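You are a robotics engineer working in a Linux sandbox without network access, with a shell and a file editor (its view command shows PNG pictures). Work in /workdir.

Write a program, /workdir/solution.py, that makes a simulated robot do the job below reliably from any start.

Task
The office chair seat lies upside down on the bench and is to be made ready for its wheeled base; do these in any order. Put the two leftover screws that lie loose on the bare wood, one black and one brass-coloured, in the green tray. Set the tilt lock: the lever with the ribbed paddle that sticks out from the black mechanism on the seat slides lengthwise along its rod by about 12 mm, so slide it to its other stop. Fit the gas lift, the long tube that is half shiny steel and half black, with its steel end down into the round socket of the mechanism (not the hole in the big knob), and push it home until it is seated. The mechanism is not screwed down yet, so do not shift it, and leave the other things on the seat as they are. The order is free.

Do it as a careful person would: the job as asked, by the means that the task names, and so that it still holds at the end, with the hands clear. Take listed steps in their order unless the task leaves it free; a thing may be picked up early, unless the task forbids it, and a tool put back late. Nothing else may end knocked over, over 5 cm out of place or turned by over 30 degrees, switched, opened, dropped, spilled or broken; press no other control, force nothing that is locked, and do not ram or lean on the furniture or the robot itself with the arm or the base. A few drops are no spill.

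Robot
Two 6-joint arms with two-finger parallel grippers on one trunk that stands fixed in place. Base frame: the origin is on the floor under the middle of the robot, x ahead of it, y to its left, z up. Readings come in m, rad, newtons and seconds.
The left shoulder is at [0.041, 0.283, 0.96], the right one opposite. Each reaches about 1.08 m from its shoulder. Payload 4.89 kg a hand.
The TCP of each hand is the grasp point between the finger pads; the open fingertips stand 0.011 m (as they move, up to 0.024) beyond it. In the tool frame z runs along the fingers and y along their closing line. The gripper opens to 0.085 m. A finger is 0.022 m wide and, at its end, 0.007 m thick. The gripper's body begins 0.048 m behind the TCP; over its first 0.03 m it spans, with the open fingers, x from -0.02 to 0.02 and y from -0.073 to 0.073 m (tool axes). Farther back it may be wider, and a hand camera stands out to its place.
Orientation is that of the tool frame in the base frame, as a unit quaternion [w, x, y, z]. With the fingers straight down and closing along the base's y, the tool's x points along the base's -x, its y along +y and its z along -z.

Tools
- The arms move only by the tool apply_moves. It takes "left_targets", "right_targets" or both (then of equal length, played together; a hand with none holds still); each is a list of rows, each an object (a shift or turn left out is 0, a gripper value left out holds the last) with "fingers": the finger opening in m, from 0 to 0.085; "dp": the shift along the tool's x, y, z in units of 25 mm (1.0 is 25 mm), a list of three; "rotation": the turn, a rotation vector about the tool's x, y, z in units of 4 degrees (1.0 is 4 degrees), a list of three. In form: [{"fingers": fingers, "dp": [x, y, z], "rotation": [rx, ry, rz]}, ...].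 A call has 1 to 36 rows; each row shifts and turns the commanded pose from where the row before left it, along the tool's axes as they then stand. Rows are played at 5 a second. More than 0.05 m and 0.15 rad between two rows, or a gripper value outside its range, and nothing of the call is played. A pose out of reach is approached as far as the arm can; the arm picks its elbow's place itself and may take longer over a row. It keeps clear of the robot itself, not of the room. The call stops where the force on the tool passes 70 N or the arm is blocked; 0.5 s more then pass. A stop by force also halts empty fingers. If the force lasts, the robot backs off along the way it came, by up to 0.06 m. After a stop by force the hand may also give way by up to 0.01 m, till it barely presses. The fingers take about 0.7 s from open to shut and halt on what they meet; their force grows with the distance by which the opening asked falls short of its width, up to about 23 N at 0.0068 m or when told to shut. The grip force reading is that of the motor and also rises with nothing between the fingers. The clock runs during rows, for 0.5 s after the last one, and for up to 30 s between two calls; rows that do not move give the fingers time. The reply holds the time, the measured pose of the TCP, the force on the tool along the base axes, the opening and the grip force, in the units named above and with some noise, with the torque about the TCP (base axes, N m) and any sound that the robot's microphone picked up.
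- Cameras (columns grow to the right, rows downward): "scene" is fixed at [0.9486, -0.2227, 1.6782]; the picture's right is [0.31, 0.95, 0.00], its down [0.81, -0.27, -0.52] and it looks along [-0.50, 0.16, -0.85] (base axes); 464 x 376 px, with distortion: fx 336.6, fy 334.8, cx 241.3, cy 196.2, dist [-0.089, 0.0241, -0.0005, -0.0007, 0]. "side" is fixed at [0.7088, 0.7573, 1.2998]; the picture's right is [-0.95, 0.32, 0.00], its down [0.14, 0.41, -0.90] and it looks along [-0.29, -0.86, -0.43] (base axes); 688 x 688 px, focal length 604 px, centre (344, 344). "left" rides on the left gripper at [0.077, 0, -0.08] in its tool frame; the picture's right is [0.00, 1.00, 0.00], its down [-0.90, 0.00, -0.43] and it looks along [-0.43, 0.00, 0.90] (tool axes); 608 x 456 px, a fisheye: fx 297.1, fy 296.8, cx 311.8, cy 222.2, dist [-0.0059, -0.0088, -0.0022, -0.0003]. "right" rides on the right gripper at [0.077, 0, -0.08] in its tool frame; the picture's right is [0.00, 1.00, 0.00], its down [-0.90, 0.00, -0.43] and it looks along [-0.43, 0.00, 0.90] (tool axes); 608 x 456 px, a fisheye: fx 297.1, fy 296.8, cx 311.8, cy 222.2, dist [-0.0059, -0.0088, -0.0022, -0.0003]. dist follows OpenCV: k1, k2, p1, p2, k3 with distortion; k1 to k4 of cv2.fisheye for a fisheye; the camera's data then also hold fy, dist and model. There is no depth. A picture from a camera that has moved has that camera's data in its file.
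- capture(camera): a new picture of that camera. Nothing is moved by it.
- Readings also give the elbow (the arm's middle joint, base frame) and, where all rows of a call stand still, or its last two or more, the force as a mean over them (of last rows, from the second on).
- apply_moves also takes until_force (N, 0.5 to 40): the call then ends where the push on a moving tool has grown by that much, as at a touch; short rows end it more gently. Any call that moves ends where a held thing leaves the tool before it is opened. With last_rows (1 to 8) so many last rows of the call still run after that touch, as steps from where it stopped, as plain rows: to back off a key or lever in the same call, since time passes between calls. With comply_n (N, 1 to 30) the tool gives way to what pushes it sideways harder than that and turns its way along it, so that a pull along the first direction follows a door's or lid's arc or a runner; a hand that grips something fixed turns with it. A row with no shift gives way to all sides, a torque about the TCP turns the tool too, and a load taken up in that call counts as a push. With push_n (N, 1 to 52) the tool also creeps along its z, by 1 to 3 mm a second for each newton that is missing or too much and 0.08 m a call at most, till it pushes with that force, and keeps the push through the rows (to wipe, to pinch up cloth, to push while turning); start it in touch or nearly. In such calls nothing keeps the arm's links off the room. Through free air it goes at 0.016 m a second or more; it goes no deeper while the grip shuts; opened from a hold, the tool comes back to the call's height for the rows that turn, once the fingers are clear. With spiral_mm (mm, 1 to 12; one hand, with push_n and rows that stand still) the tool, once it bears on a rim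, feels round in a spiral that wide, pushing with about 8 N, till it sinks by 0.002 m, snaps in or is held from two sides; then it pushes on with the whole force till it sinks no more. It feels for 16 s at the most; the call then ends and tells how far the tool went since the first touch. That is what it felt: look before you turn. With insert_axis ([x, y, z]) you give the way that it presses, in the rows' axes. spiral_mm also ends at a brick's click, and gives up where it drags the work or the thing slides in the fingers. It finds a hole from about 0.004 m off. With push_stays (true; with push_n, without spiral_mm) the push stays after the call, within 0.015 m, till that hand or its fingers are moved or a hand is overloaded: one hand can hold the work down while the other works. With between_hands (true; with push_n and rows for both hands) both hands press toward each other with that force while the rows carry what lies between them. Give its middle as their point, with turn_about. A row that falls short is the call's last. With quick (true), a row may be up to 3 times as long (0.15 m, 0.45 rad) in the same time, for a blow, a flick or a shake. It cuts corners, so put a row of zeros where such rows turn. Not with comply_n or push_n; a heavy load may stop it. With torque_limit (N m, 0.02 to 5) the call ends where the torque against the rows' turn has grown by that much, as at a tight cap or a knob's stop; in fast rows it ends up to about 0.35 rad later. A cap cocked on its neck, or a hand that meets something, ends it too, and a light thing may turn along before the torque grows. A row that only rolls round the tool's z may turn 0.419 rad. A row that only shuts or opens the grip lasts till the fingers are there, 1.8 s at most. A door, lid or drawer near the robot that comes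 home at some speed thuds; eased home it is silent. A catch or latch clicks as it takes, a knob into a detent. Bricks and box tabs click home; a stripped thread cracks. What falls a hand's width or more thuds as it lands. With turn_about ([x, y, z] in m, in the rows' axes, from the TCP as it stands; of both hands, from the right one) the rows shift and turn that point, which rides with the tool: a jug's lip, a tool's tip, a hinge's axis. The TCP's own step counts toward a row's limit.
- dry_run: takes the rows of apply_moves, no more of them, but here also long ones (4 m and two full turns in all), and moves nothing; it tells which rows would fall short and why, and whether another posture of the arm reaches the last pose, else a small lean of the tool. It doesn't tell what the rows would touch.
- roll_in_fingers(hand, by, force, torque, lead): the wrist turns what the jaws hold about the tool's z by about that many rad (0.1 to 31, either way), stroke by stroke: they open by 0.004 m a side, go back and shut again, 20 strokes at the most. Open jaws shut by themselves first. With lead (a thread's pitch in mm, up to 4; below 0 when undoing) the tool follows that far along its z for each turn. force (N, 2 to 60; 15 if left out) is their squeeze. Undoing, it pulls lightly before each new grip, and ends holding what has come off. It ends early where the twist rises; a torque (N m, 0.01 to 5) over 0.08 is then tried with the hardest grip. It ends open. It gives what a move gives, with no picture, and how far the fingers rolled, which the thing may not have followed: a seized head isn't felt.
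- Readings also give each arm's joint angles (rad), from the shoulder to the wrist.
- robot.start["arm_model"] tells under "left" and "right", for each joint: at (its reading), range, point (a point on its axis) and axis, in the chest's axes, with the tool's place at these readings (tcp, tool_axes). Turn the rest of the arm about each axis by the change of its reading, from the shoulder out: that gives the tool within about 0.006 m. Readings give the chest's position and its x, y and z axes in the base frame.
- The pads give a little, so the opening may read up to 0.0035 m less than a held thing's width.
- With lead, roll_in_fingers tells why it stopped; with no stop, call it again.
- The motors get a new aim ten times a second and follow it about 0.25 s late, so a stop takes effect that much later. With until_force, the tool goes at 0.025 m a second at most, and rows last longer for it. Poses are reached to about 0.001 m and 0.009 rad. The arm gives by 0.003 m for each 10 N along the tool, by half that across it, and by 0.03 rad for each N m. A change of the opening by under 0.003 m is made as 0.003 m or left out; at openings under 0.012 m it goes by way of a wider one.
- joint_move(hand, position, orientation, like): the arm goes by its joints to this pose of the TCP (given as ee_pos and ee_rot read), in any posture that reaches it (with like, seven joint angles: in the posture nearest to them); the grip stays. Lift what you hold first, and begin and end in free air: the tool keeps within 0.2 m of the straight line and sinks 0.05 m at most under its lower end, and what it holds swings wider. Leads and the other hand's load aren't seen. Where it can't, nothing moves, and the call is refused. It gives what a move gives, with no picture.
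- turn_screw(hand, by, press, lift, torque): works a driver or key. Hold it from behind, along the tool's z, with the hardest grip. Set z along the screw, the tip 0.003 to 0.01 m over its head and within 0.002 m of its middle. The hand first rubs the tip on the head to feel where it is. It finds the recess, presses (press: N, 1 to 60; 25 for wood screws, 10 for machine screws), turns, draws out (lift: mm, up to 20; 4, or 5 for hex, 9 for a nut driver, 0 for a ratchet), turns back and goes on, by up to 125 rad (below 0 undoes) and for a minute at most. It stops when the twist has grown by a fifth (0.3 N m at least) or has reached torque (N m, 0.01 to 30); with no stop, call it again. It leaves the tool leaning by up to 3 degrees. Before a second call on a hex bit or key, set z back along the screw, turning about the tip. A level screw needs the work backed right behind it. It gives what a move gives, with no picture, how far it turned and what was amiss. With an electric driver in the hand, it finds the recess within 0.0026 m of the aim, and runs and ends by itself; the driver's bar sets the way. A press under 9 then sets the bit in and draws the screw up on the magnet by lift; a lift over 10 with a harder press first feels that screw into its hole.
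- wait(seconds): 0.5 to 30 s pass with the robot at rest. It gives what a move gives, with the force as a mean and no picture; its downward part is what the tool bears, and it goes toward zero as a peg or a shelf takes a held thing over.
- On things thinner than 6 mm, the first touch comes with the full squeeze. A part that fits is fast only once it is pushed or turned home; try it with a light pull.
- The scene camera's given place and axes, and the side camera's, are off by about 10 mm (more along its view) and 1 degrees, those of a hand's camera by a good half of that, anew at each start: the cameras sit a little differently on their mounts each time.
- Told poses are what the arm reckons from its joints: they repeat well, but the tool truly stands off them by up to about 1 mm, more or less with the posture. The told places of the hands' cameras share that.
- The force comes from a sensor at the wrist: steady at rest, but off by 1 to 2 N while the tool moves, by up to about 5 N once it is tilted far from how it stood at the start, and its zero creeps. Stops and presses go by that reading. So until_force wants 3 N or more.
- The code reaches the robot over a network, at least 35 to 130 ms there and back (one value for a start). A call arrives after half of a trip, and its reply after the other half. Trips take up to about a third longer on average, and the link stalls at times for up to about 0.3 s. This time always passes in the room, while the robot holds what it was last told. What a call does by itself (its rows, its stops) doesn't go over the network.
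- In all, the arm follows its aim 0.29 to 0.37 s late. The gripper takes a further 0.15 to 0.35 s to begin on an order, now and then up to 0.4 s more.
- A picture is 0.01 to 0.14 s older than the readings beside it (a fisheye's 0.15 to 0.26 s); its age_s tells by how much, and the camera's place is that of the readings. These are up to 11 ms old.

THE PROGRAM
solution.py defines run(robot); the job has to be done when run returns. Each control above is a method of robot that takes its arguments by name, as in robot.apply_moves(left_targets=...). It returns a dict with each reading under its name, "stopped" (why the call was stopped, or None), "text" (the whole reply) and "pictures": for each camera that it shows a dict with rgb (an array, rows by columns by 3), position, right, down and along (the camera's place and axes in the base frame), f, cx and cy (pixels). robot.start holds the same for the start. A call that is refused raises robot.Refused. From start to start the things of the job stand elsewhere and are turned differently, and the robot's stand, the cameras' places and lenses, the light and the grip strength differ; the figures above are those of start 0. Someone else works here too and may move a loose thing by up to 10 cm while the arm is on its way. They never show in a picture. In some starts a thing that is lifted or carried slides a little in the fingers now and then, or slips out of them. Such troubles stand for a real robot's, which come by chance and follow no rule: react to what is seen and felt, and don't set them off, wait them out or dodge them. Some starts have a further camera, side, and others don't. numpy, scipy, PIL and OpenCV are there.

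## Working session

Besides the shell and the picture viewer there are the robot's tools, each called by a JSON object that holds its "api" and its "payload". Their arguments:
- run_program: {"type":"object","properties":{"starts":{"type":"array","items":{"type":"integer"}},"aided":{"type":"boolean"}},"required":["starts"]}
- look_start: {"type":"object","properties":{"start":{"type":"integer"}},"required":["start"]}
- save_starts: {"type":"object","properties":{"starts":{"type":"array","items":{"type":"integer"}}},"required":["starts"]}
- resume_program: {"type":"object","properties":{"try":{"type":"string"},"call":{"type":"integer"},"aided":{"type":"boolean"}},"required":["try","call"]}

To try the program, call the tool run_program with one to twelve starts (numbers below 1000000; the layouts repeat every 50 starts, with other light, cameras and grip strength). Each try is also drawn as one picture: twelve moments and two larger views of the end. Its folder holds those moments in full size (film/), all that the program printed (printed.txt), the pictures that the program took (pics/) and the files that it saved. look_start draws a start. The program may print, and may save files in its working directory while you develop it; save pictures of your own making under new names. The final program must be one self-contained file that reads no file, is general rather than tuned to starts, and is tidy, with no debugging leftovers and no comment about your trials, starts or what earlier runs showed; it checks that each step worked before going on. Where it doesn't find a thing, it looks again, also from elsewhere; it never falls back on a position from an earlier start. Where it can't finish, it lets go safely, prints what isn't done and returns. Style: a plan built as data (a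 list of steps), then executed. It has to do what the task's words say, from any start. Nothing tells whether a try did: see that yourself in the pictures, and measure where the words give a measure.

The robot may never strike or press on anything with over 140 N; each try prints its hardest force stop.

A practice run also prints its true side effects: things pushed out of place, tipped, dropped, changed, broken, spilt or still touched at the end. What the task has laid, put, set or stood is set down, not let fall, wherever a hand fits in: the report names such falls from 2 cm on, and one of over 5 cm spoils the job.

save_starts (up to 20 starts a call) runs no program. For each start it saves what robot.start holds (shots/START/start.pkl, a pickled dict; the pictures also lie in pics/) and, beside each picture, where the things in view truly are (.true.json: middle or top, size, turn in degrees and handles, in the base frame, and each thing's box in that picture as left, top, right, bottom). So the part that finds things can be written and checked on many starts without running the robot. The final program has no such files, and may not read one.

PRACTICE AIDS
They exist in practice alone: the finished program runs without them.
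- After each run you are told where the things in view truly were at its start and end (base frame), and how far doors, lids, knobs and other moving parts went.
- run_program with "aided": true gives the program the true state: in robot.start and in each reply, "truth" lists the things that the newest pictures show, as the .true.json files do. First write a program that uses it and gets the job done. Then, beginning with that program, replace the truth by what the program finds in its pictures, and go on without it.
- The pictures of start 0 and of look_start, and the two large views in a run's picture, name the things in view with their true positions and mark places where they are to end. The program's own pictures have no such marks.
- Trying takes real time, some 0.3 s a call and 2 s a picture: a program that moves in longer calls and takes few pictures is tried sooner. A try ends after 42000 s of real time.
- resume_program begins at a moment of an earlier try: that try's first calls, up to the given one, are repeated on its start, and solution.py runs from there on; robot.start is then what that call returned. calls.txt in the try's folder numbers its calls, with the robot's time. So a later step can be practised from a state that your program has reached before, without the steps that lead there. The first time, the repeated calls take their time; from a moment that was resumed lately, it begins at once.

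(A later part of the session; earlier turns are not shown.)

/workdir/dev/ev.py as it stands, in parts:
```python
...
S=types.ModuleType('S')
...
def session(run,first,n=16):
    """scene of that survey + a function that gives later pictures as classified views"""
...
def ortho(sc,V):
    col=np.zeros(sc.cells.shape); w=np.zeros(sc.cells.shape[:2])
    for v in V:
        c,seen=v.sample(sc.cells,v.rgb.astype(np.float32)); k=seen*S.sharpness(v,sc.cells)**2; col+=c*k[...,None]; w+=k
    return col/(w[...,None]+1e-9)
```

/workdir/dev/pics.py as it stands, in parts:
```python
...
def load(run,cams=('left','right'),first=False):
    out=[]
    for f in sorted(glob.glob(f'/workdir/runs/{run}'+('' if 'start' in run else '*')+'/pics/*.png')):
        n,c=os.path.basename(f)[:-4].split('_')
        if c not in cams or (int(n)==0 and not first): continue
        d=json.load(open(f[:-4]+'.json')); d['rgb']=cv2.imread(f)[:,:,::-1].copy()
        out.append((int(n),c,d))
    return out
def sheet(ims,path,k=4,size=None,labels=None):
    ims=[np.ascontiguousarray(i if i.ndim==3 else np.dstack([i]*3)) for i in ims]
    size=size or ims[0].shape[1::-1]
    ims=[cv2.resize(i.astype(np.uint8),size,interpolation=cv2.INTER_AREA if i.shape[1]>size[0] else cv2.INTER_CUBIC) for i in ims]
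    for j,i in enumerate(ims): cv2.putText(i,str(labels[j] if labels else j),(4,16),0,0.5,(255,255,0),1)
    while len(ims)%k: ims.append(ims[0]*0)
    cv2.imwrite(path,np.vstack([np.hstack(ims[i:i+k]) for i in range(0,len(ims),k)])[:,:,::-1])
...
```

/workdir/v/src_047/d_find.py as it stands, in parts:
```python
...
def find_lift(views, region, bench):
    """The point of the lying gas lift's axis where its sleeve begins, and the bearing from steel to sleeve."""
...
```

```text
truly, at the start (base frame, m): extra long blackened cross-head screw middle [0.515, -0.035, 0.754], turned -90.0 degrees; green parts tray middle [0.34, -0.191, 0.762], turned 108.0 degrees; brass-coloured cross-head screw middle [0.545, -0.081, 0.764], turned 59.0 degrees; tilt housing middle [0.882, -0.053, 0.856], turned to -0.0 degrees (shut 0.0, open 14.0); scrap of clear wrapping film middle [0.666, -0.225, 0.83], its own corners [[0.646, -0.188, 0.825], [0.636, -0.256, 0.825], [0.685, -0.259, 0.825], [0.694, -0.2, 0.825]], 87% lying open; cross-head screw middle [0.715, -0.265, 0.815], turned -90.0 degrees; gas lift middle [0.585, 0.266, 0.775], turned 90.0 degrees; gas lift release pin middle [0.436, 0.266, 0.775], slid to -0.0 (shut 0.0, open 0.007); long cross-head screw middle [0.756, -0.008, 0.829], turned -37.0 degrees; gas lift sleeve middle [0.729, 0.266, 0.775], turned to 0.0 degrees (shut 0.0, open 360.0); black screwdriver middle [0.743, -0.17, 0.838], turned -147.0 degrees; cross-head screw middle [0.808, 0.14, 0.815], turned -90.0 degrees; cross-head screw middle [0.754, -0.031, 0.829], turned -62.0 degrees; cross-head screw middle [0.765, -0.037, 0.829], turned -77.0 degrees; washer middle [0.769, -0.049, 0.826], turned -90.0 degrees; tilt tension knob middle [0.84, -0.046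, 0.911], turned to 360.0 degrees (shut 0.0, open 1080.0)
truly, at the end (base frame, m): extra long blackened cross-head screw middle [0.334, -0.173, 0.758], turned -93.0 degrees; green parts tray middle [0.34, -0.191, 0.762], turned 108.0 degrees; brass-coloured cross-head screw middle [0.351, -0.204, 0.758], turned 88.0 degrees; tilt lock slide of the height lever middle [0.943, 0.002, 0.861], slid to 0.012 (shut 0.0, open 0.012); tilt housing middle [0.882, -0.052, 0.856], turned to -0.0 degrees (shut 0.0, open 14.0); cross-head screw middle [0.613, 0.6, 0.758], turned -82.0 degrees; cross-head screw middle [0.618, 0.624, 0.758], turned -126.0 degrees; red screw tray middle [0.63, 0.61, 0.762], turned -90.0 degrees; cross-head screw middle [0.613, 0.642, 0.758], turned -114.0 degrees; cross-head screw middle [0.642, 0.619, 0.758], turned 140.0 degrees; washer middle [0.613, 0.756, 0.755], turned -90.0 degrees; driver bit middle [0.74, 0.613, 0.77], turned to 0.0 degrees (shut 0.0, open 360.0); washer middle [0.635, 0.751, 0.755], turned -90.0 degrees; screw-in key middle [0.74, 0.682, 0.791], slid to -0.0 (shut 0.0, open 0.003); washer middle [0.608, 0.777, 0.755], turned -90.0 degrees; scrap of clear wrapping film middle [0.665, -0.225, 0.83], its own corners [[0.646, -0.187, 0.825], [0.636, -0.256, 0.825], [0.685, -0.259, 0.825], [0.694, -0.2, 0.825]], 87% lying open
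truly, parts that move: tilt housing turns from 0 (shut) to 14 (open) degrees: -0 at the start, -0 to -0 on the way, -0 at the end; gas lift release pin slides from 0 (shut) to 7 (open) mm: -0 at the start, -0 to -0 on the way, -0 at the end; gas lift sleeve turns from 0 (shut) to 360 (open) degrees: 0 at the start, -0.2 to 0 on the way, -0.2 at the end; tilt tension knob turns from 0 (shut) to 1080 (open) degrees: 360 at the start, 360 to 360 on the way, 360 at the end; height lever turns from 0 (shut) to 25 (open) degrees: -0 at the start, -0 to -0 on the way, -0 at the end; left front armrest thread slides from 0 (shut) to 0 (open) mm: -0 at the start, -0 to -0 on the way, -0 at the end; right bench drawer slides from 0 (shut) to 330 (open) mm: 0 at the start, 0 to 0 on the way, 0 at the end; tilt lock slide of the height lever slides from 0 (shut) to 12 (open) mm: 0 at the start, 0 to 12 on the way, 12 at the end
all done

start 4841: the program ran to its end; ended at 313 s after 166 calls; force stops 0; side effects: none; picture: runs/049_start4841/film.png
truly, at the start (base frame, m): extra long blackened cross-head screw middle [0.465, -0.035, 0.754], turned -90.0 degrees; green parts tray middle [0.321, -0.139, 0.762], turned -67.0 degrees; brass-coloured cross-head screw middle [0.313, 0.03, 0.764], turned -136.0 degrees; tilt housing middle [0.832, -0.053, 0.856], turned to -0.0 degrees (shut 0.0, open 14.0); scrap of clear wrapping film middle [0.616, -0.225, 0.83], its own corners [[0.596, -0.188, 0.825], [0.586, -0.257, 0.825], [0.635, -0.259, 0.825], [0.644, -0.201, 0.825]], 87% lying open; gas lift middle [0.535, 0.266, 0.775], turned 90.0 degrees; cross-head screw middle [0.665, -0.265, 0.815], turned -90.0 degrees; black screwdriver middle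 [0.693, -0.17, 0.838], turned -147.0 degrees; long cross-head screw middle [0.706, -0.008, 0.829], turned -37.0 degrees; cross-head screw middle [0.758, 0.14, 0.815], turned -90.0 degrees; cross-head screw middle [0.704, -0.031, 0.829], turned -62.0 degrees; gas lift sleeve middle [0.679, 0.266, 0.775], turned to 0.0 degrees (shut 0.0, open 360.0); cross-head screw middle [0.715, -0.037, 0.829], turned -78.0 degrees; tilt tension knob middle [0.79, -0.047, 0.911], turned to 360.0 degrees (shut 0.0, open 1080.0); washer middle [0.719, -0.049, 0.826], turned -90.0 degrees; sliding end of the gas lift middle [0.73, 0.266, 0.775], slid to 0.0005 (shut 0.0, open 0.085)
truly, at the end (base frame, m): extra long blackened cross-head screw middle [0.31, -0.115, 0.758], turned 114.0 degrees; green parts tray middle [0.321, -0.139, 0.762], turned -67.0 degrees; brass-coloured cross-head screw middle [0.339, -0.155, 0.758], turned -106.0 degrees; tilt lock slide of the height lever middle [0.893, 0.002, 0.861], slid to 0.012 (shut 0.0, open 0.012); tilt housing middle [0.832, -0.053, 0.856], turned to -0.0 degrees (shut 0.0, open 14.0); cross-head screw middle [0.563, 0.6, 0.758], turned -82.0 degrees; cross-head screw middle [0.568, 0.624, 0.758], turned -126.0 degrees; red screw tray middle [0.58, 0.61, 0.762], turned -90.0 degrees; cross-head screw middle [0.601, 0.577, 0.758], turned -54.0 degrees; cross-head screw middle [0.563, 0.642, 0.758], turned -114.0 degrees; cross-head screw middle [0.592, 0.618, 0.758], turned 140.0 degrees; driver bit middle [0.69, 0.612, 0.77], turned to 0.0 degrees (shut 0.0, open 360.0); scrap of clear wrapping film middle [0.615, -0.225, 0.83], its own corners [[0.596, -0.188, 0.825], [0.586, -0.257, 0.825], [0.635, -0.259, 0.825], [0.644, -0.201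, 0.825]], 87% lying open; blue washer tray middle [0.58, 0.77, 0.762], turned -90.0 degrees; cordless screwdriver middle [0.69, 0.725, 0.77], turned 180.0 degrees
truly, parts that move: tilt housing turns from 0 (shut) to 14 (open) degrees: -0 at the start, -0 to -0 on the way, -0 at the end; gas lift sleeve turns from 0 (shut) to 360 (open) degrees: 0 at the start, -0.3 to 0 on the way, -0.3 at the end; tilt tension knob turns from 0 (shut) to 1080 (open) degrees: 360 at the start, 360 to 360 on the way, 360 at the end; sliding end of the gas lift slides from 0 (shut) to 85 (open) mm: 0.5 at the start, 0.3 to 1.1 on the way, 1 at the end; left front armrest thread slides from 0 (shut) to 0 (open) mm: -0 at the start, -0 to -0 on the way, -0 at the end; height lever turns from 0 (shut) to 25 (open) degrees: -0 at the start, -0 to -0 on the way, -0 at the end; gas lift release pin slides from 0 (shut) to 7 (open) mm: -0 at the start, -0 to -0 on the way, -0 at the end; right bench drawer slides from 0 (shut) to 330 (open) mm: 0 at the start, 0 to 0 on the way, 0 at the end
all done

start 4907: the program ran to its end; ended at 525 s after 272 calls; force stops 0; side effects: none; picture: runs/049_start4907/film.png
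truly, at the start (base frame, m): extra long blackened cross-head screw middle [0.415, -0.035, 0.754], turned -90.0 degrees; green parts tray middle [0.319, -0.203, 0.762], turned -74.0 degrees; brass-coloured cross-head screw middle [0.382, 0.048, 0.764], turned -109.0 degrees; tilt housing middle [0.782, -0.053, 0.856], turned to -0.0 degrees (shut 0.0, open 14.0); scrap of clear wrapping film middle [0.566, -0.225, 0.83], its own corners [[0.546, -0.188, 0.825], [0.536, -0.257, 0.825], [0.585, -0.259, 0.825], [0.594, -0.201, 0.825]], 87% lying open; tilt tension knob middle [0.74, -0.047, 0.911], turned to 360.0 degrees (shut 0.0, open 1080.0); black screwdriver middle [0.643, -0.17, 0.838], turned -147.0 degrees; cross-head screw middle [0.615, -0.265, 0.815], turned -90.0 degrees; long cross-head screw middle [0.656, -0.008, 0.829], turned -37.0 degrees; cross-head screw middle [0.654, -0.031, 0.829], turned -62.0 degrees; cross-head screw middle [0.665, -0.037, 0.829], turned -78.0 degrees; cross-head screw middle [0.708, 0.14, 0.815], turned -90.0 degrees; washer middle [0.669, -0.049, 0.826], turned -90.0 degrees; cross-head screw middle [0.759, 0.063, 0.829], turned 62.0 degrees; cross-head screw middle [0.754, 0.042, 0.829], turned 18.0 degrees; cross-head screw middle [0.773, 0.04, 0.829], turned -11.0 degrees
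truly, at the end (base frame, m): extra long blackened cross-head screw middle [0.313, -0.184, 0.758], turned -58.0 degrees; green parts tray middle [0.319, -0.203, 0.762], turned -74.0 degrees; brass-coloured cross-head screw middle [0.33, -0.214, 0.759], turned 124.0 degrees; tilt housing middle [0.782, -0.053, 0.856], turned to -0.0 degrees (shut 0.0, open 14.0); cross-head screw middle [0.524, 0.574, 0.758], turned 174.0 degrees; cross-head screw middle [0.513, 0.6, 0.758], turned -82.0 degrees; cross-head screw middle [0.551, 0.577, 0.758], turned -54.0 degrees; cross-head screw middle [0.518, 0.624, 0.758], turned -126.0 degrees; red screw tray middle [0.53, 0.61, 0.762], turned -90.0 degrees; cross-head screw middle [0.542, 0.618, 0.758], turned 140.0 degrees; cross-head screw middle [0.513, 0.642, 0.758], turned -114.0 degrees; driver bit middle [0.64, 0.612, 0.77], turned to 0.0 degrees (shut 0.0, open 360.0); screw-in key middle [0.64, 0.682, 0.791], slid to -0.0 (shut 0.0, open 0.003); washer middle [0.518, 0.729, 0.755], turned -90.0 degrees; screw-out key middle [0.64, 0.708, 0.791], slid to -0.0 (shut 0.0, open 0.003); washer middle [0.542, 0.728, 0.755], turned -90.0 degrees
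truly, parts that move: tilt housing turns from 0 (shut) to 14 (open) degrees: -0 at the start, -0 to -0 on the way, -0 at the end; tilt tension knob turns from 0 (shut) to 1080 (open) degrees: 360 at the start, 360 to 360 on the way, 360 at the end; gas lift sleeve turns from 0 (shut) to 360 (open) degrees: 0 at the start, 0 to 0 on the way, -0 at the end; height lever turns from 0 (shut) to 25 (open) degrees: -0 at the start, -0 to -0 on the way, -0 at the end; left front armrest thread slides from 0 (shut) to 0 (open) mm: -0 at the start, -0 to -0 on the way, -0 at the end; right rear armrest thread slides from 0 (shut) to 0 (open) mm: -0 at the start, -0 to -0 on the way, -0 at the end; gas lift release pin slides from 0 (shut) to 7 (open) mm: -0 at the start, -0 to -0 on the way, -0 at the end; tilt lock slide of the height lever slides from 0 (shut) to 12 (open) mm: 0 at the start, 0 to 0 on the way, 0 at the end
put the black screw in the tray: the black screw slipped out of the fingers
stand the gas lift in the socket: the gas lift's sleeve is not in the fingers
stand the gas lift in the socket: the gas lift or the mechanism is not to be seen
stand the gas lift in the socket: the gas lift or the mechanism is not to be seen
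stand the gas lift in the socket: the gas lift or the mechanism is not to be seen
stand the gas lift in the socket: the gas lift or the mechanism is not to be seen
stand the gas lift in the socket: the gas lift or the mechanism is not to be seen
stand the gas lift in the socket: the gas lift or the mechanism is not to be seen
not done: stand the gas lift in the socket; push the gas lift home; slide the tilt lock; let go of the gas lift
```

View /workdir/runs/049_start4211/film.png

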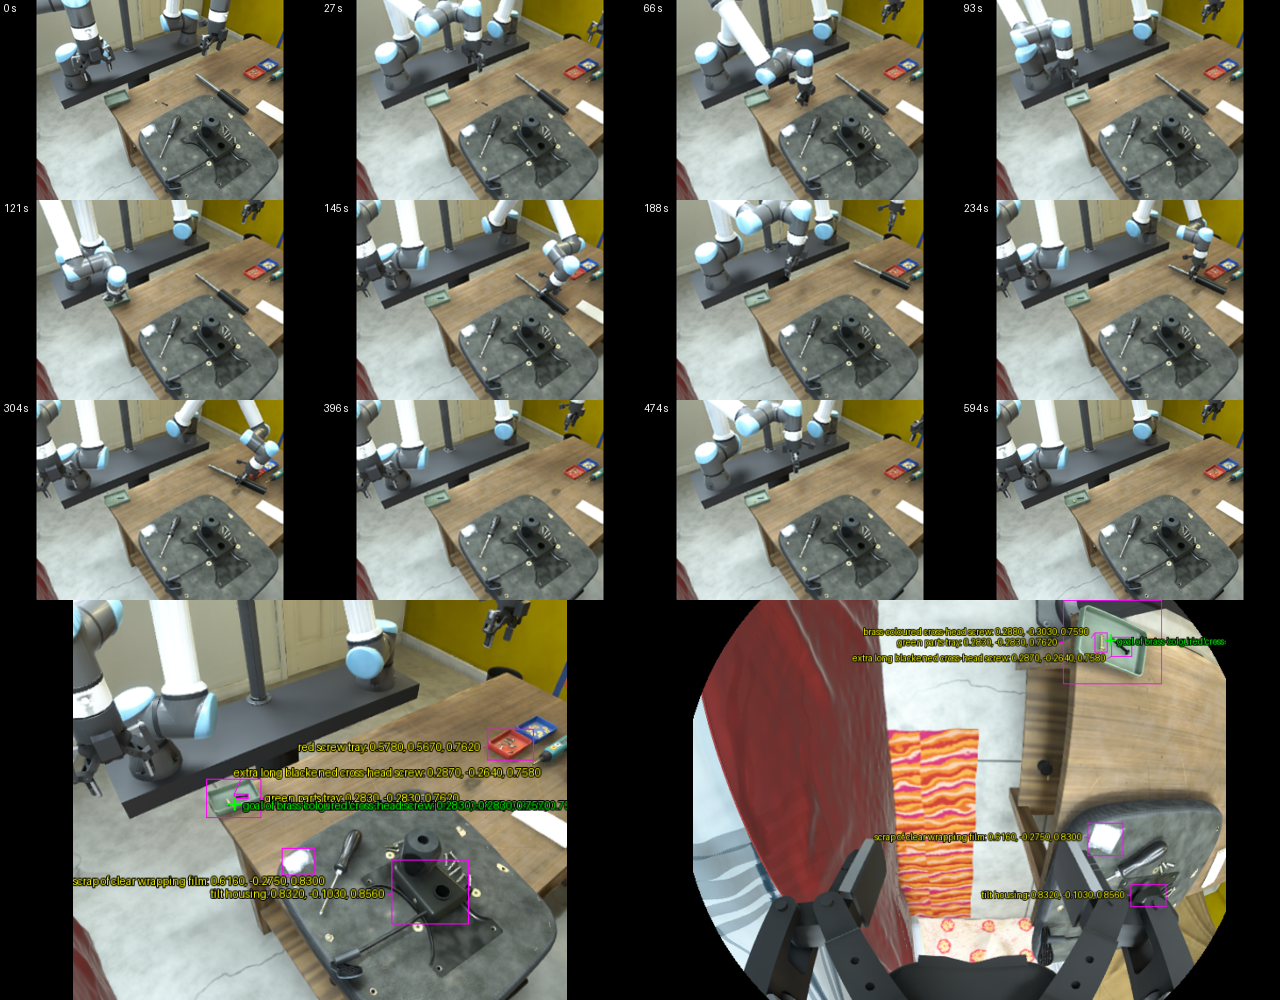

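View /workdir/runs/049_start4907/film.png

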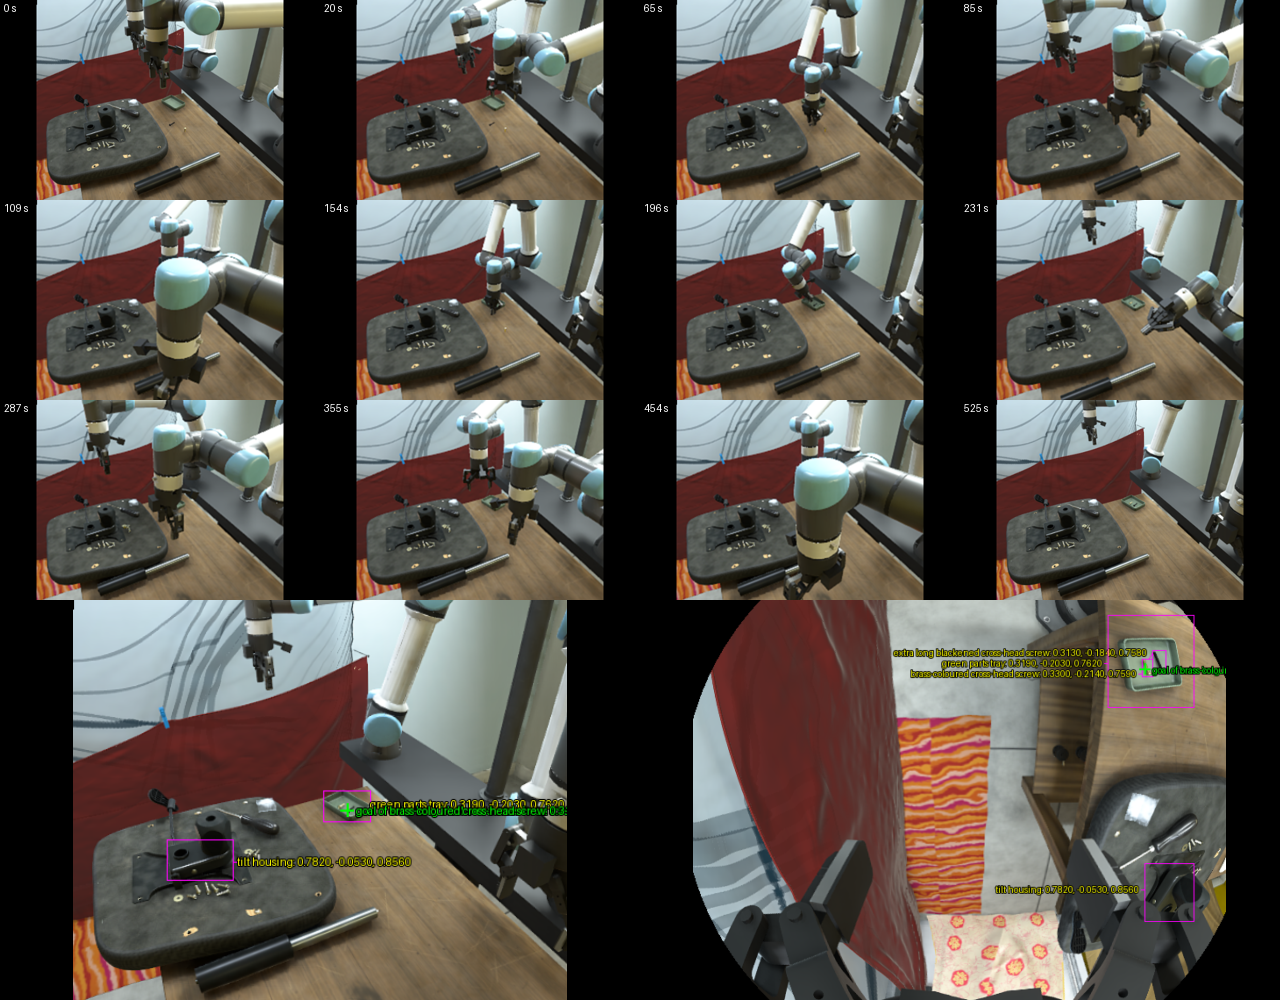

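```bash
cd /workdir; for s in 4211 4907 4630; do echo "## $s"; ls runs/049_start$s/pics | grep png | sed 's/.png//; s/_left/L/; s/_right/R/' | tr '\n' ' '; echo; ls runs/049_start$s/film; done; cat dev/ev.py
```

```text
## 4211
000L 000R 000_scene 000_side 002L 003R 006L 007R 009L 010R 013L 014R 017L 018R 020L 021R 024L 025R 027L 028R 033R 047R 055R 057R 062R 072R 079R 082R 087L 094L 101L 102R 105L 106R 108L 109R 111L 112R 115L 116R 118L 119R 121L 122R 125L 126R 131L 146L 147R 149L 150R 153L 154R 156L 157R 159L 160R 162L 163R 166L 167R 169L 170R 179L 186L 188L 190L 194L 197L 203L 204R 206L 207R 209L 210R 213L 214R 216L 217R 219L 220R 222L 223R 225L 226R 245L 246R 248L 249R 251L 252R 254L 255R 258L 259R 261L 262R 264L 265R 267L 268R 271L 272R 274L 275R 277L 278R 280L 281R 283L 284R 286L 287R 290L 291R 293L 294R 296L 297R 300L 301R 303L 304R 306L 307R 309L 310R 312L 313R 315L 316R 318L 319R 322L 323R 325L 326R 328L 329R 331L 332R 334L 335R 337L 338R 340L 341R 343L 344R 
00_0s.png
01_27s.png
02_66s.png
03_93s.png
04_121s.png
05_145s.png
06_188s.png
07_234s.png
08_304s.png
09_396s.png
10_474s.png
11_594s.png
## 4907
000L 000R 000_scene 000_side 002L 003R 006L 007R 009L 010R 013L 014R 017L 018R 020L 021R 024L 025R 027L 028R 033R 053L 054R 056L 057R 060L 061R 063L 064R 067L 068R 070L 071R 074L 075R 077L 078R 083R 096R 103R 105R 109R 118R 125R 128R 138L 145L 151L 152R 154L 155R 158L 159R 161L 162R 164L 165R 168L 169R 171L 172R 174L 175R 178L 179R 181L 182R 184L 185R 187L 188R 191L 192R 194L 195R 197L 198R 200L 201R 204L 205R 207L 208R 210L 211R 213L 214R 216L 217R 220L 221R 223L 224R 226L 227R 230L 231R 233L 234R 236L 237R 239L 240R 242L 243R 246L 247R 249L 250R 252L 253R 256L 257R 259L 260R 262L 263R 265L 266R 268L 269R 271L 272R 275L 276R 278L 279R 281L 282R 285L 286R 288L 289R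 291L 292R 294L 295R 297L 298R 300L 301R 303L 304R 
00_0s.png
01_20s.png
02_65s.png
03_85s.png
04_109s.png
05_154s.png
06_196s.png
07_231s.png
08_287s.png
09_355s.png
10_454s.png
11_525s.png
## 4630
000L 000R 000_scene 000_side 002L 003R 006L 007R 009L 010R 013L 014R 017L 018R 020L 021R 024L 025R 027L 028R 033R 047R 055R 057R 062L 073L 080L 083L 086L 094L 101L 102R 104L 105R 108L 109R 111L 112R 115L 116R 118L 119R 121L 122R 125L 126R 131L 138L 140L 143L 146L 148L 151L 153R 155R 156L 165L 185R 216R 221R 223R 
00_0s.png
01_20s.png
02_60s.png
03_80s.png
04_102s.png
05_124s.png
06_156s.png
07_188s.png
08_234s.png
09_277s.png
10_328s.png
11_380s.png
import sys,time,glob,pickle,os,importlib,types
sys.path.insert(0,'/workdir/dev')
import numpy as np,cv2
from pics import *
np.set_printoptions(precision=4,suppress=True,linewidth=170)
S=types.ModuleType('S')
exec(compile(''.join(open(f).read() for f in sorted(glob.glob('/workdir/src/*.py'))),'sol','exec'),S.__dict__)
RUNS=['022_start1']+[f'023_start{s}' for s in (0,3,8,11,16,28,29)]
def startof(run): return int(run.split('start')[1])
def survey(run,fresh=False):
    P=load(run+'/')[:12] if False else [p for p in load(run) ][:12]
    f=f'/workdir/v/cal_{run}.pkl'
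    if fresh or not os.path.exists(f):
        V=[S.View(d,c,0.085,np.zeros(6)) for n,c,d in P]
        pickle.dump(S.calibrate(V),open(f,'wb'))
    m,pts=pickle.load(open(f,'rb'))
    return [S.View(d,c,0.085,m[c]) for n,c,d in P],m,pts
def ready(run):
    V,m,pts=survey(run); b=S.bench_level(pts); bp=pts[abs(pts[:,2]-b)<0.003]
    W={h:S.wood_colour([v for v in V if v.hand==h],bp) for h in S.HANDS}
    for v in V: S.classify(v,W[v.hand])
    return V,m,b,W
REG=(np.array([0.17,-0.45]),np.array([1.0,0.55]))
def views_of(run,nums,opening=0.085):
    V,m,b,W=ready(run); out=[]
    for n,c,d in load(run):
        if n in nums:
            v=S.View(d,c,opening,m[c]); S.classify(v,W[c]); out.append(v)
    return out
def scene_of(run,first,n=12):
    """the survey whose first picture has that number"""
    P=[p for p in load(run) if p[0]>=first]
    V=[S.View(d,c,0.085,np.zeros(6)) for _,c,d in P[:n]]
    m,pts=S.calibrate(V); b=S.bench_level(pts); bp=pts[abs(pts[:,2]-b)<0.003]
    W={h:S.wood_colour([v for v in V if v.hand==h],bp) for h in S.HANDS}
    for v in V: S.classify(v,W[v.hand])
    return S.Scene(V,b),V
def session(run,first,n=16):
    """scene of that survey + a function that gives later pictures as classified views"""
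    P=[p for p in load(run) if p[0]>=first]
    V=[S.View(d,c,0.085,np.zeros(6)) for _,c,d in P[:n]]
    m,pts=S.calibrate(V); b=S.bench_level(pts); bp=pts[abs(pts[:,2]-b)<0.003]
    W={h:S.wood_colour([v for v in V if v.hand==h],bp) for h in S.HANDS}
    for v in V: S.classify(v,W[v.hand])
    def view(k,opening=0.085):
        _,c,d=[p for p in P if p[0]==k][0]; v=S.View(d,c,opening,m[c]); S.classify(v,W[c]); return v
    return S.Scene(V,b),V,view
def ortho(sc,V):
    col=np.zeros(sc.cells.shape); w=np.zeros(sc.cells.shape[:2])
    for v in V:
        c,seen=v.sample(sc.cells,v.rgb.astype(np.float32)); k=seen*S.sharpness(v,sc.cells)**2; col+=c*k[...,None]; w+=k
    return col/(w[...,None]+1e-9)
```

```bash
cd /workdir && grep -n "def find_lift" -B2 -A28 src/d_find.py; sed -n 1,75p src/d_find.py; cat > /tmp/o1.py <<'EOF'
from ev import *
ims=[];labs=[]
for run,first in (('049_start4211',101),('049_start4211',146),('049_start4211',203),('049_start4211',245),('049_start4907',151),('049_start4907',178)):
    sc,V,view=session(run,first)
    raw=S.find_lift(V,S.IN_REACH,sc.bench)
    print(run,first,raw)
    im=ortho(sc,V).clip(0,255).astype(np.uint8)[::-1,::-1]
    ims.append(im); labs.append(f'{run[-4:]} {first}')
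sheet(ims,'/workdir/v/a.png',3,(520,400),labs)
EOF
cp /tmp/o1.py dev/o1.py && dev/py dev/o1.py
```

```text
105-
106-
107:def find_lift(views, region, bench):
108-    """The point of the lying gas lift's axis where its sleeve begins, and the bearing from steel to sleeve."""
109-    lift = find_shape(views, region, bench + SLEEVE_RADIUS, lift_evidence, LIFT_SHAPE, 360)
110-    axis, side = heading(lift.angle), heading(lift.angle + 90)
111-    along, across = np.arange(-0.07, 0.07, 0.0005), np.arange(-0.012, 0.012, 0.001)
112-    top = lift.at + UP * STEEL_RADIUS + along[:, None, None] * axis + across[:, None] * side
113-    shine = fuse(views, top, "light")[0].max(axis=1)
114-    return lift._replace(at=lift.at + axis * along[np.argmax(shine[:-8] - shine[8:]) + 4])
115-
116-
117-def silhouette(view, tray):
118-    """A layer that marks the pixels which show the tray."""
119-    layer = np.zeros(view.clear.shape, np.float32)
120-    if tray:
121-        corners = block(*(np.array([-1, 1]) * (side / 2 + 0.002) for side in (TRAY_LENGTH, TRAY_WIDTH)), [-TRAY_HEIGHT, 0.001])
122-        cv2.fillConvexPoly(layer, cv2.convexHull(view.project(tray.at + outline(corners) @ turn(UP, tray.angle).T).astype(np.int32)), 1)
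123-    return layer
124-
125-
126-def stand_out(patch, size, hidden, plain):
127-    """How far the patch lies above its local median; where it is hidden, the plain parts nearby stand in for it."""
128-    nearby = cv2.blur(patch * plain, (2 * size,) * 2) / (cv2.blur(plain, (2 * size,) * 2) + 1e-6)
129-    coarse = np.clip(np.where(hidden > 0, nearby, patch) * 45, 0, 255).astype(np.uint8)
130-    return patch - cv2.GaussianBlur(cv2.medianBlur(coarse, size // 2 * 2 + 1).astype(np.float32) + 0.5, (0, 0), 1.5) / 45
131-
132-
133-def specks(views, points, on_wood, tray):
134-    """How much blacker, brighter and yellower than its surroundings each point looks, over the views that the tray does not block."""
135-    step = points[1, 0, 0] - points[0, 0, 0]
# ---------------------------------------------------------------- finding things

TRAY_LENGTH, TRAY_WIDTH, TRAY_HEIGHT, TRAY_FLOOR = 0.13, 0.09, 0.025, 0.002
STEEL_LENGTH, STEEL_RADIUS = 0.203, 0.014
SLEEVE_LENGTH, SLEEVE_RADIUS = 0.188, 0.025
SCREW_LENGTH = {"black": 0.039, "brass": 0.029}
TRAY_SHAPE = [(-TRAY_LENGTH / 2, TRAY_LENGTH / 2, TRAY_WIDTH / 2)]
LIFT_SHAPE = [(-STEEL_LENGTH, 0, STEEL_RADIUS), (0, SLEEVE_LENGTH, SLEEVE_RADIUS)]

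Thing = namedtuple("Thing", "at angle score")
Screw = namedtuple("Screw", "at angle upright score")


def ramp(values, zero, one):
    return np.clip((values - zero) / (one - zero), 0, 1).astype(np.float32)


def bench_level(points):
    """The height at which most texture points lie, below the shoulders."""
    heights = points[(points[:, 2] > 0.5) & (points[:, 2] < 1.0), 2]
    counts, edges = np.histogram(heights, np.arange(0.5, 1.0, 0.004))
    peak = edges[counts.argmax()] + 0.002
    return np.median(heights[abs(heights - peak) < 0.006])


def wood_colour(views, bench_points):
    samples = [view.sample(bench_points[None]) for view in views]
    colours = np.vstack([colour[seen] for colour, seen in samples])
    colours = colours[colours[:, 0] - colours[:, 2] > np.percentile(colours[:, 0] - colours[:, 2], 30)]
    return np.median(colours - colours[:, 1:2], axis=0)


def classify(view, wood):
    """Give the view its layers: how much each pixel looks like wood, the tray or the seat, and how light it is."""
    red, green, blue = cv2.split(cv2.GaussianBlur(view.log, (0, 0), 1.0) - wood.astype(np.float32))
    warmth, greenness = red - blue, green - (red + blue) / 2
    view.wood = ramp(warmth, -0.3, -0.14) * ramp(warmth, 0.45, 0.3) * ramp(abs(greenness), 0.16, 0.1)
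    plain = (view.wood > 0.9) & (view.clear > 0)
    view.light = green - np.median(green[plain] if plain.any() else green)
    view.green = ramp(green - red, 0.2, 0.27) * ramp(greenness, 0.0, 0.035) * ramp(view.light, -1.0, -0.7)
    view.dull = ramp(warmth, -0.14, -0.3) * ramp(view.light, 0.15, -0.05) * (1 - view.green)


def sharpness(view, points):
    ray = view.place - points
    return (ray[..., 2] / (ray ** 2).sum(-1)) ** 2


def fuse(views, points, layer):
    """The mean of a layer over the views, the sharper ones counting more; and where any of them sees."""
    total, weight = np.zeros((2,) + points.shape[:2])
    for view in views:
        values, seen = view.sample(points, getattr(view, layer))
        total += values * seen * sharpness(view, points)
        weight += seen * sharpness(view, points)
    return total / np.maximum(weight, 1e-9), weight > 0


def beside(points, boxes, at, angle):
    """How far the points lie outside a shape made of boxes (from, to, half width), seen from above."""
    along, across = (points - at) @ heading(angle), abs((points - at) @ heading(angle + 90))
    return np.min([np.maximum(np.maximum(a - along, along - b), across - w) for a, b, w in boxes], axis=0)


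def fit_shape(evidence, points, boxes, angles, band=0.012):
    """Where the shape best covers the evidence (-1 to 1) and has none around it."""
    step = points[1, 0, 0] - points[0, 0, 0]
    half = int((np.abs(boxes).max() + 2 * band) * 1.1 / step) + 12
    offsets = np.dstack([*np.mgrid[-half:half + 1, -half:half + 1] * step, np.zeros((2 * half + 1,) * 2)])
    best = Thing(None, 0.0, -1.0)
    for angle in angles:
        outside = beside(offsets, boxes, 0, angle)
        inner = ramp(outside, step / 2, -step / 2)
        outer = ramp(outside, band + step, band) - inner
        kernel = (inner / inner.sum() - outer / outer.sum()) / 2
049_start4211 101 Thing(at=array([0.5485, 0.4568, 0.7747]), angle=np.float64(13.399999999999999), score=np.float32(0.68844837))
049_start4211 146 Thing(at=array([0.5605, 0.3988, 0.7751]), angle=np.float64(14.2), score=np.float32(0.7896836))
049_start4211 203 Thing(at=array([0.9691, 0.7125, 0.7749]), angle=np.float64(271.6), score=np.float32(0.52140737))
049_start4211 245 Thing(at=array([0.6849, 0.58  , 0.7748]), angle=np.float64(87.6), score=np.float32(0.5038428))
049_start4907 151 Thing(at=array([0.6685, 0.21  , 0.7746]), angle=np.float64(1.5999999999999988), score=np.float32(0.48634133))
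049_start4907 178 Thing(at=array([0.668 , 0.2085, 0.7743]), angle=np.float64(1.5999999999999988), score=np.float32(0.48604))
```

View /workdir/v/a.png

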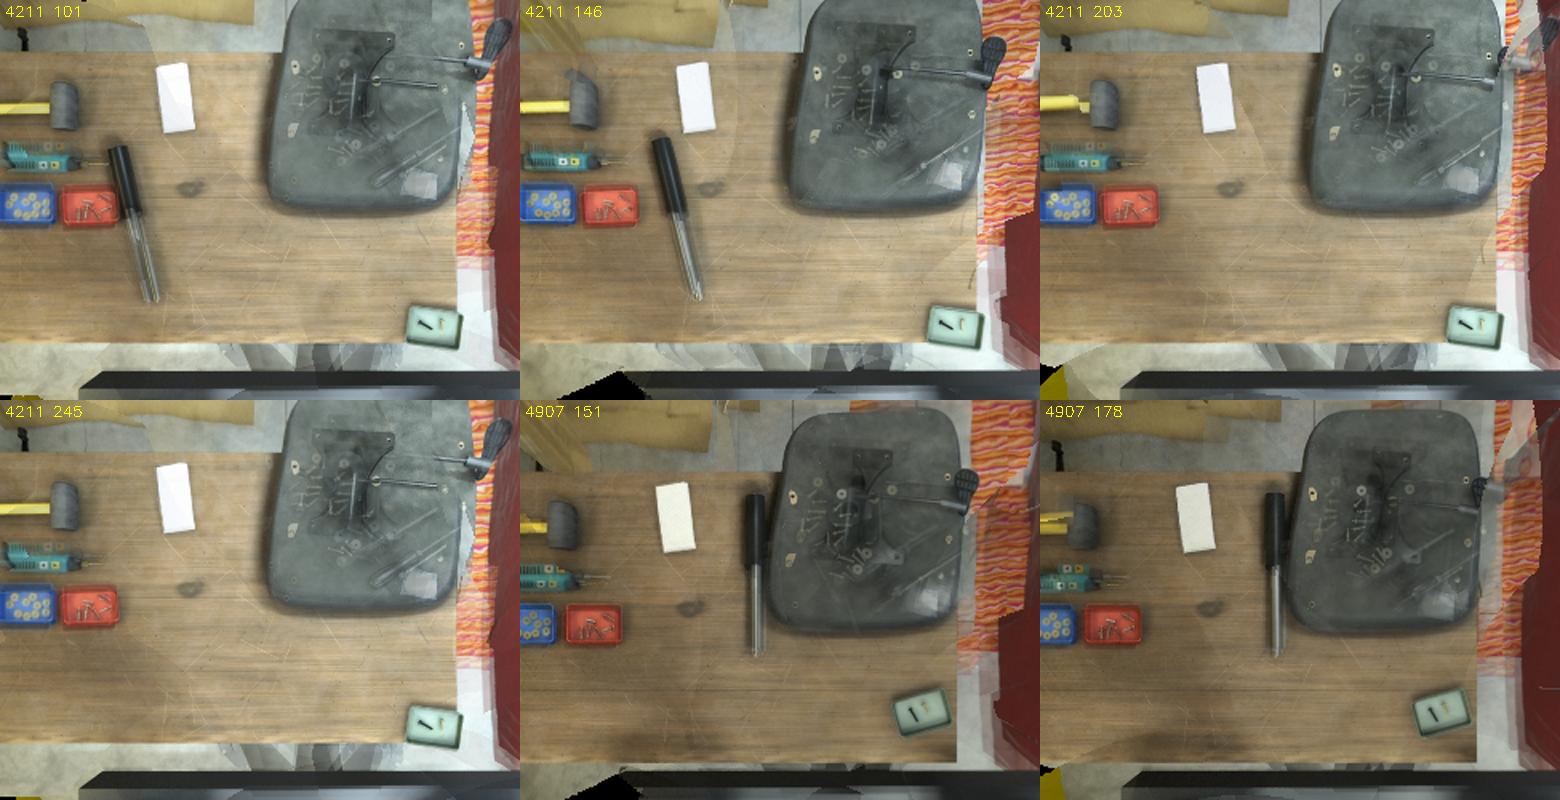

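```bash
cd /workdir && sed -n 76,106p src/d_find.py; sed -n 146,172p runs/049_start4211/calls.txt | tr '\n' ';'; echo; sed -n 118,130p runs/049_start4907/calls.txt | tr '\n' ';'; echo; dev/py dev/pics.py 049_start4211 186 188 190 194 197 203; dev/py - <<'EOF'
from pics import *
for n,c,d in load('049_start4211'):
    if n in (186,188,190,194,197): print(n,np.round(d['position'],3),np.round(d['along'],2), d.get('time'))
EOF
```

```text
        score = cv2.filter2D(evidence.astype(np.float32), -1, kernel, borderType=cv2.BORDER_CONSTANT)
        peak = np.unravel_index(score.argmax(), score.shape)
        if score[peak] > best.score:
            best = Thing(points[peak], angle, score[peak])
    return best


def find_shape(views, region, z, evidence, boxes, period):
    points = grid(*region, z, 0.004)
    rough = fit_shape(evidence(views, points), points, boxes, np.arange(0, period, 5.0))
    reach = np.abs(boxes).max() + 0.05
    points = grid(rough.at - reach, rough.at + reach, z, 0.0015)
    return fit_shape(evidence(views, points), points, boxes, rough.angle + np.arange(-4, 4.1, 0.8))


def tray_evidence(views, points):
    """Only within its footprint does the tray show both at the level of its rim and at that of its foot."""
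    return np.min([ramp(fuse(views, level, "green")[0], 0.1, 0.6) - fuse(views, level, "wood")[0]
                   for level in (points, points - UP * (TRAY_HEIGHT - 2 * TRAY_FLOOR))], axis=0)


def lift_evidence(views, points):
    wood, seen = fuse(views, points, "wood")
    return (1 - 2 * wood * ramp(fuse(views, points, "light")[0], -1.0, -0.7)) * seen


def find_tray(views, region, bench):
    """The middle of the tray's rim and the bearing of its long side."""
    return find_shape(views, region, bench + TRAY_HEIGHT, tray_evidence, TRAY_SHAPE, 180)


146 288.7 s dry_run;147 288.8 s dry_run;148 288.8 s dry_run;149 288.9 s dry_run;150 292.2 s apply_moves;151 292.2 s capture;152 294.0 s apply_moves;153 295.5 s apply_moves;154 300.3 s apply_moves;155 301.6 s apply_moves;156 303.9 s apply_moves;157 303.9 s capture;158 310.6 s apply_moves;159 310.6 s capture;160 315.6 s apply_moves;161 315.7 s capture;162 324.1 s apply_moves;163 326.0 s apply_moves;164 326.0 s capture;165 327.5 s apply_moves;166 335.8 s apply_moves;167 335.8 s capture;168 339.1 s apply_moves;169 341.2 s apply_moves;170 343.9 s apply_moves;171 347.9 s apply_moves;172 348.0 s capture;
118 217.5 s apply_moves;119 218.9 s apply_moves;120 223.6 s apply_moves;121 224.9 s apply_moves;122 227.2 s apply_moves;123 227.3 s capture;124 231.0 s apply_moves;125 232.3 s apply_moves;126 235.2 s apply_moves;127 239.1 s apply_moves;128 239.1 s capture;129 239.2 s capture;130 242.9 s apply_moves;
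186 [0.539 0.394 0.876] [ 0.09  0.03 -1.  ] None
188 [0.388 0.438 0.956] [ 0.8  -0.59  0.09] None
190 [0.386 0.437 1.048] [ 0.81 -0.58  0.1 ] None
194 [0.523 0.313 1.048] [ 0.81 -0.58  0.1 ] None
197 [0.638 0.211 1.03 ] [ 0.8  -0.59  0.09] None
```

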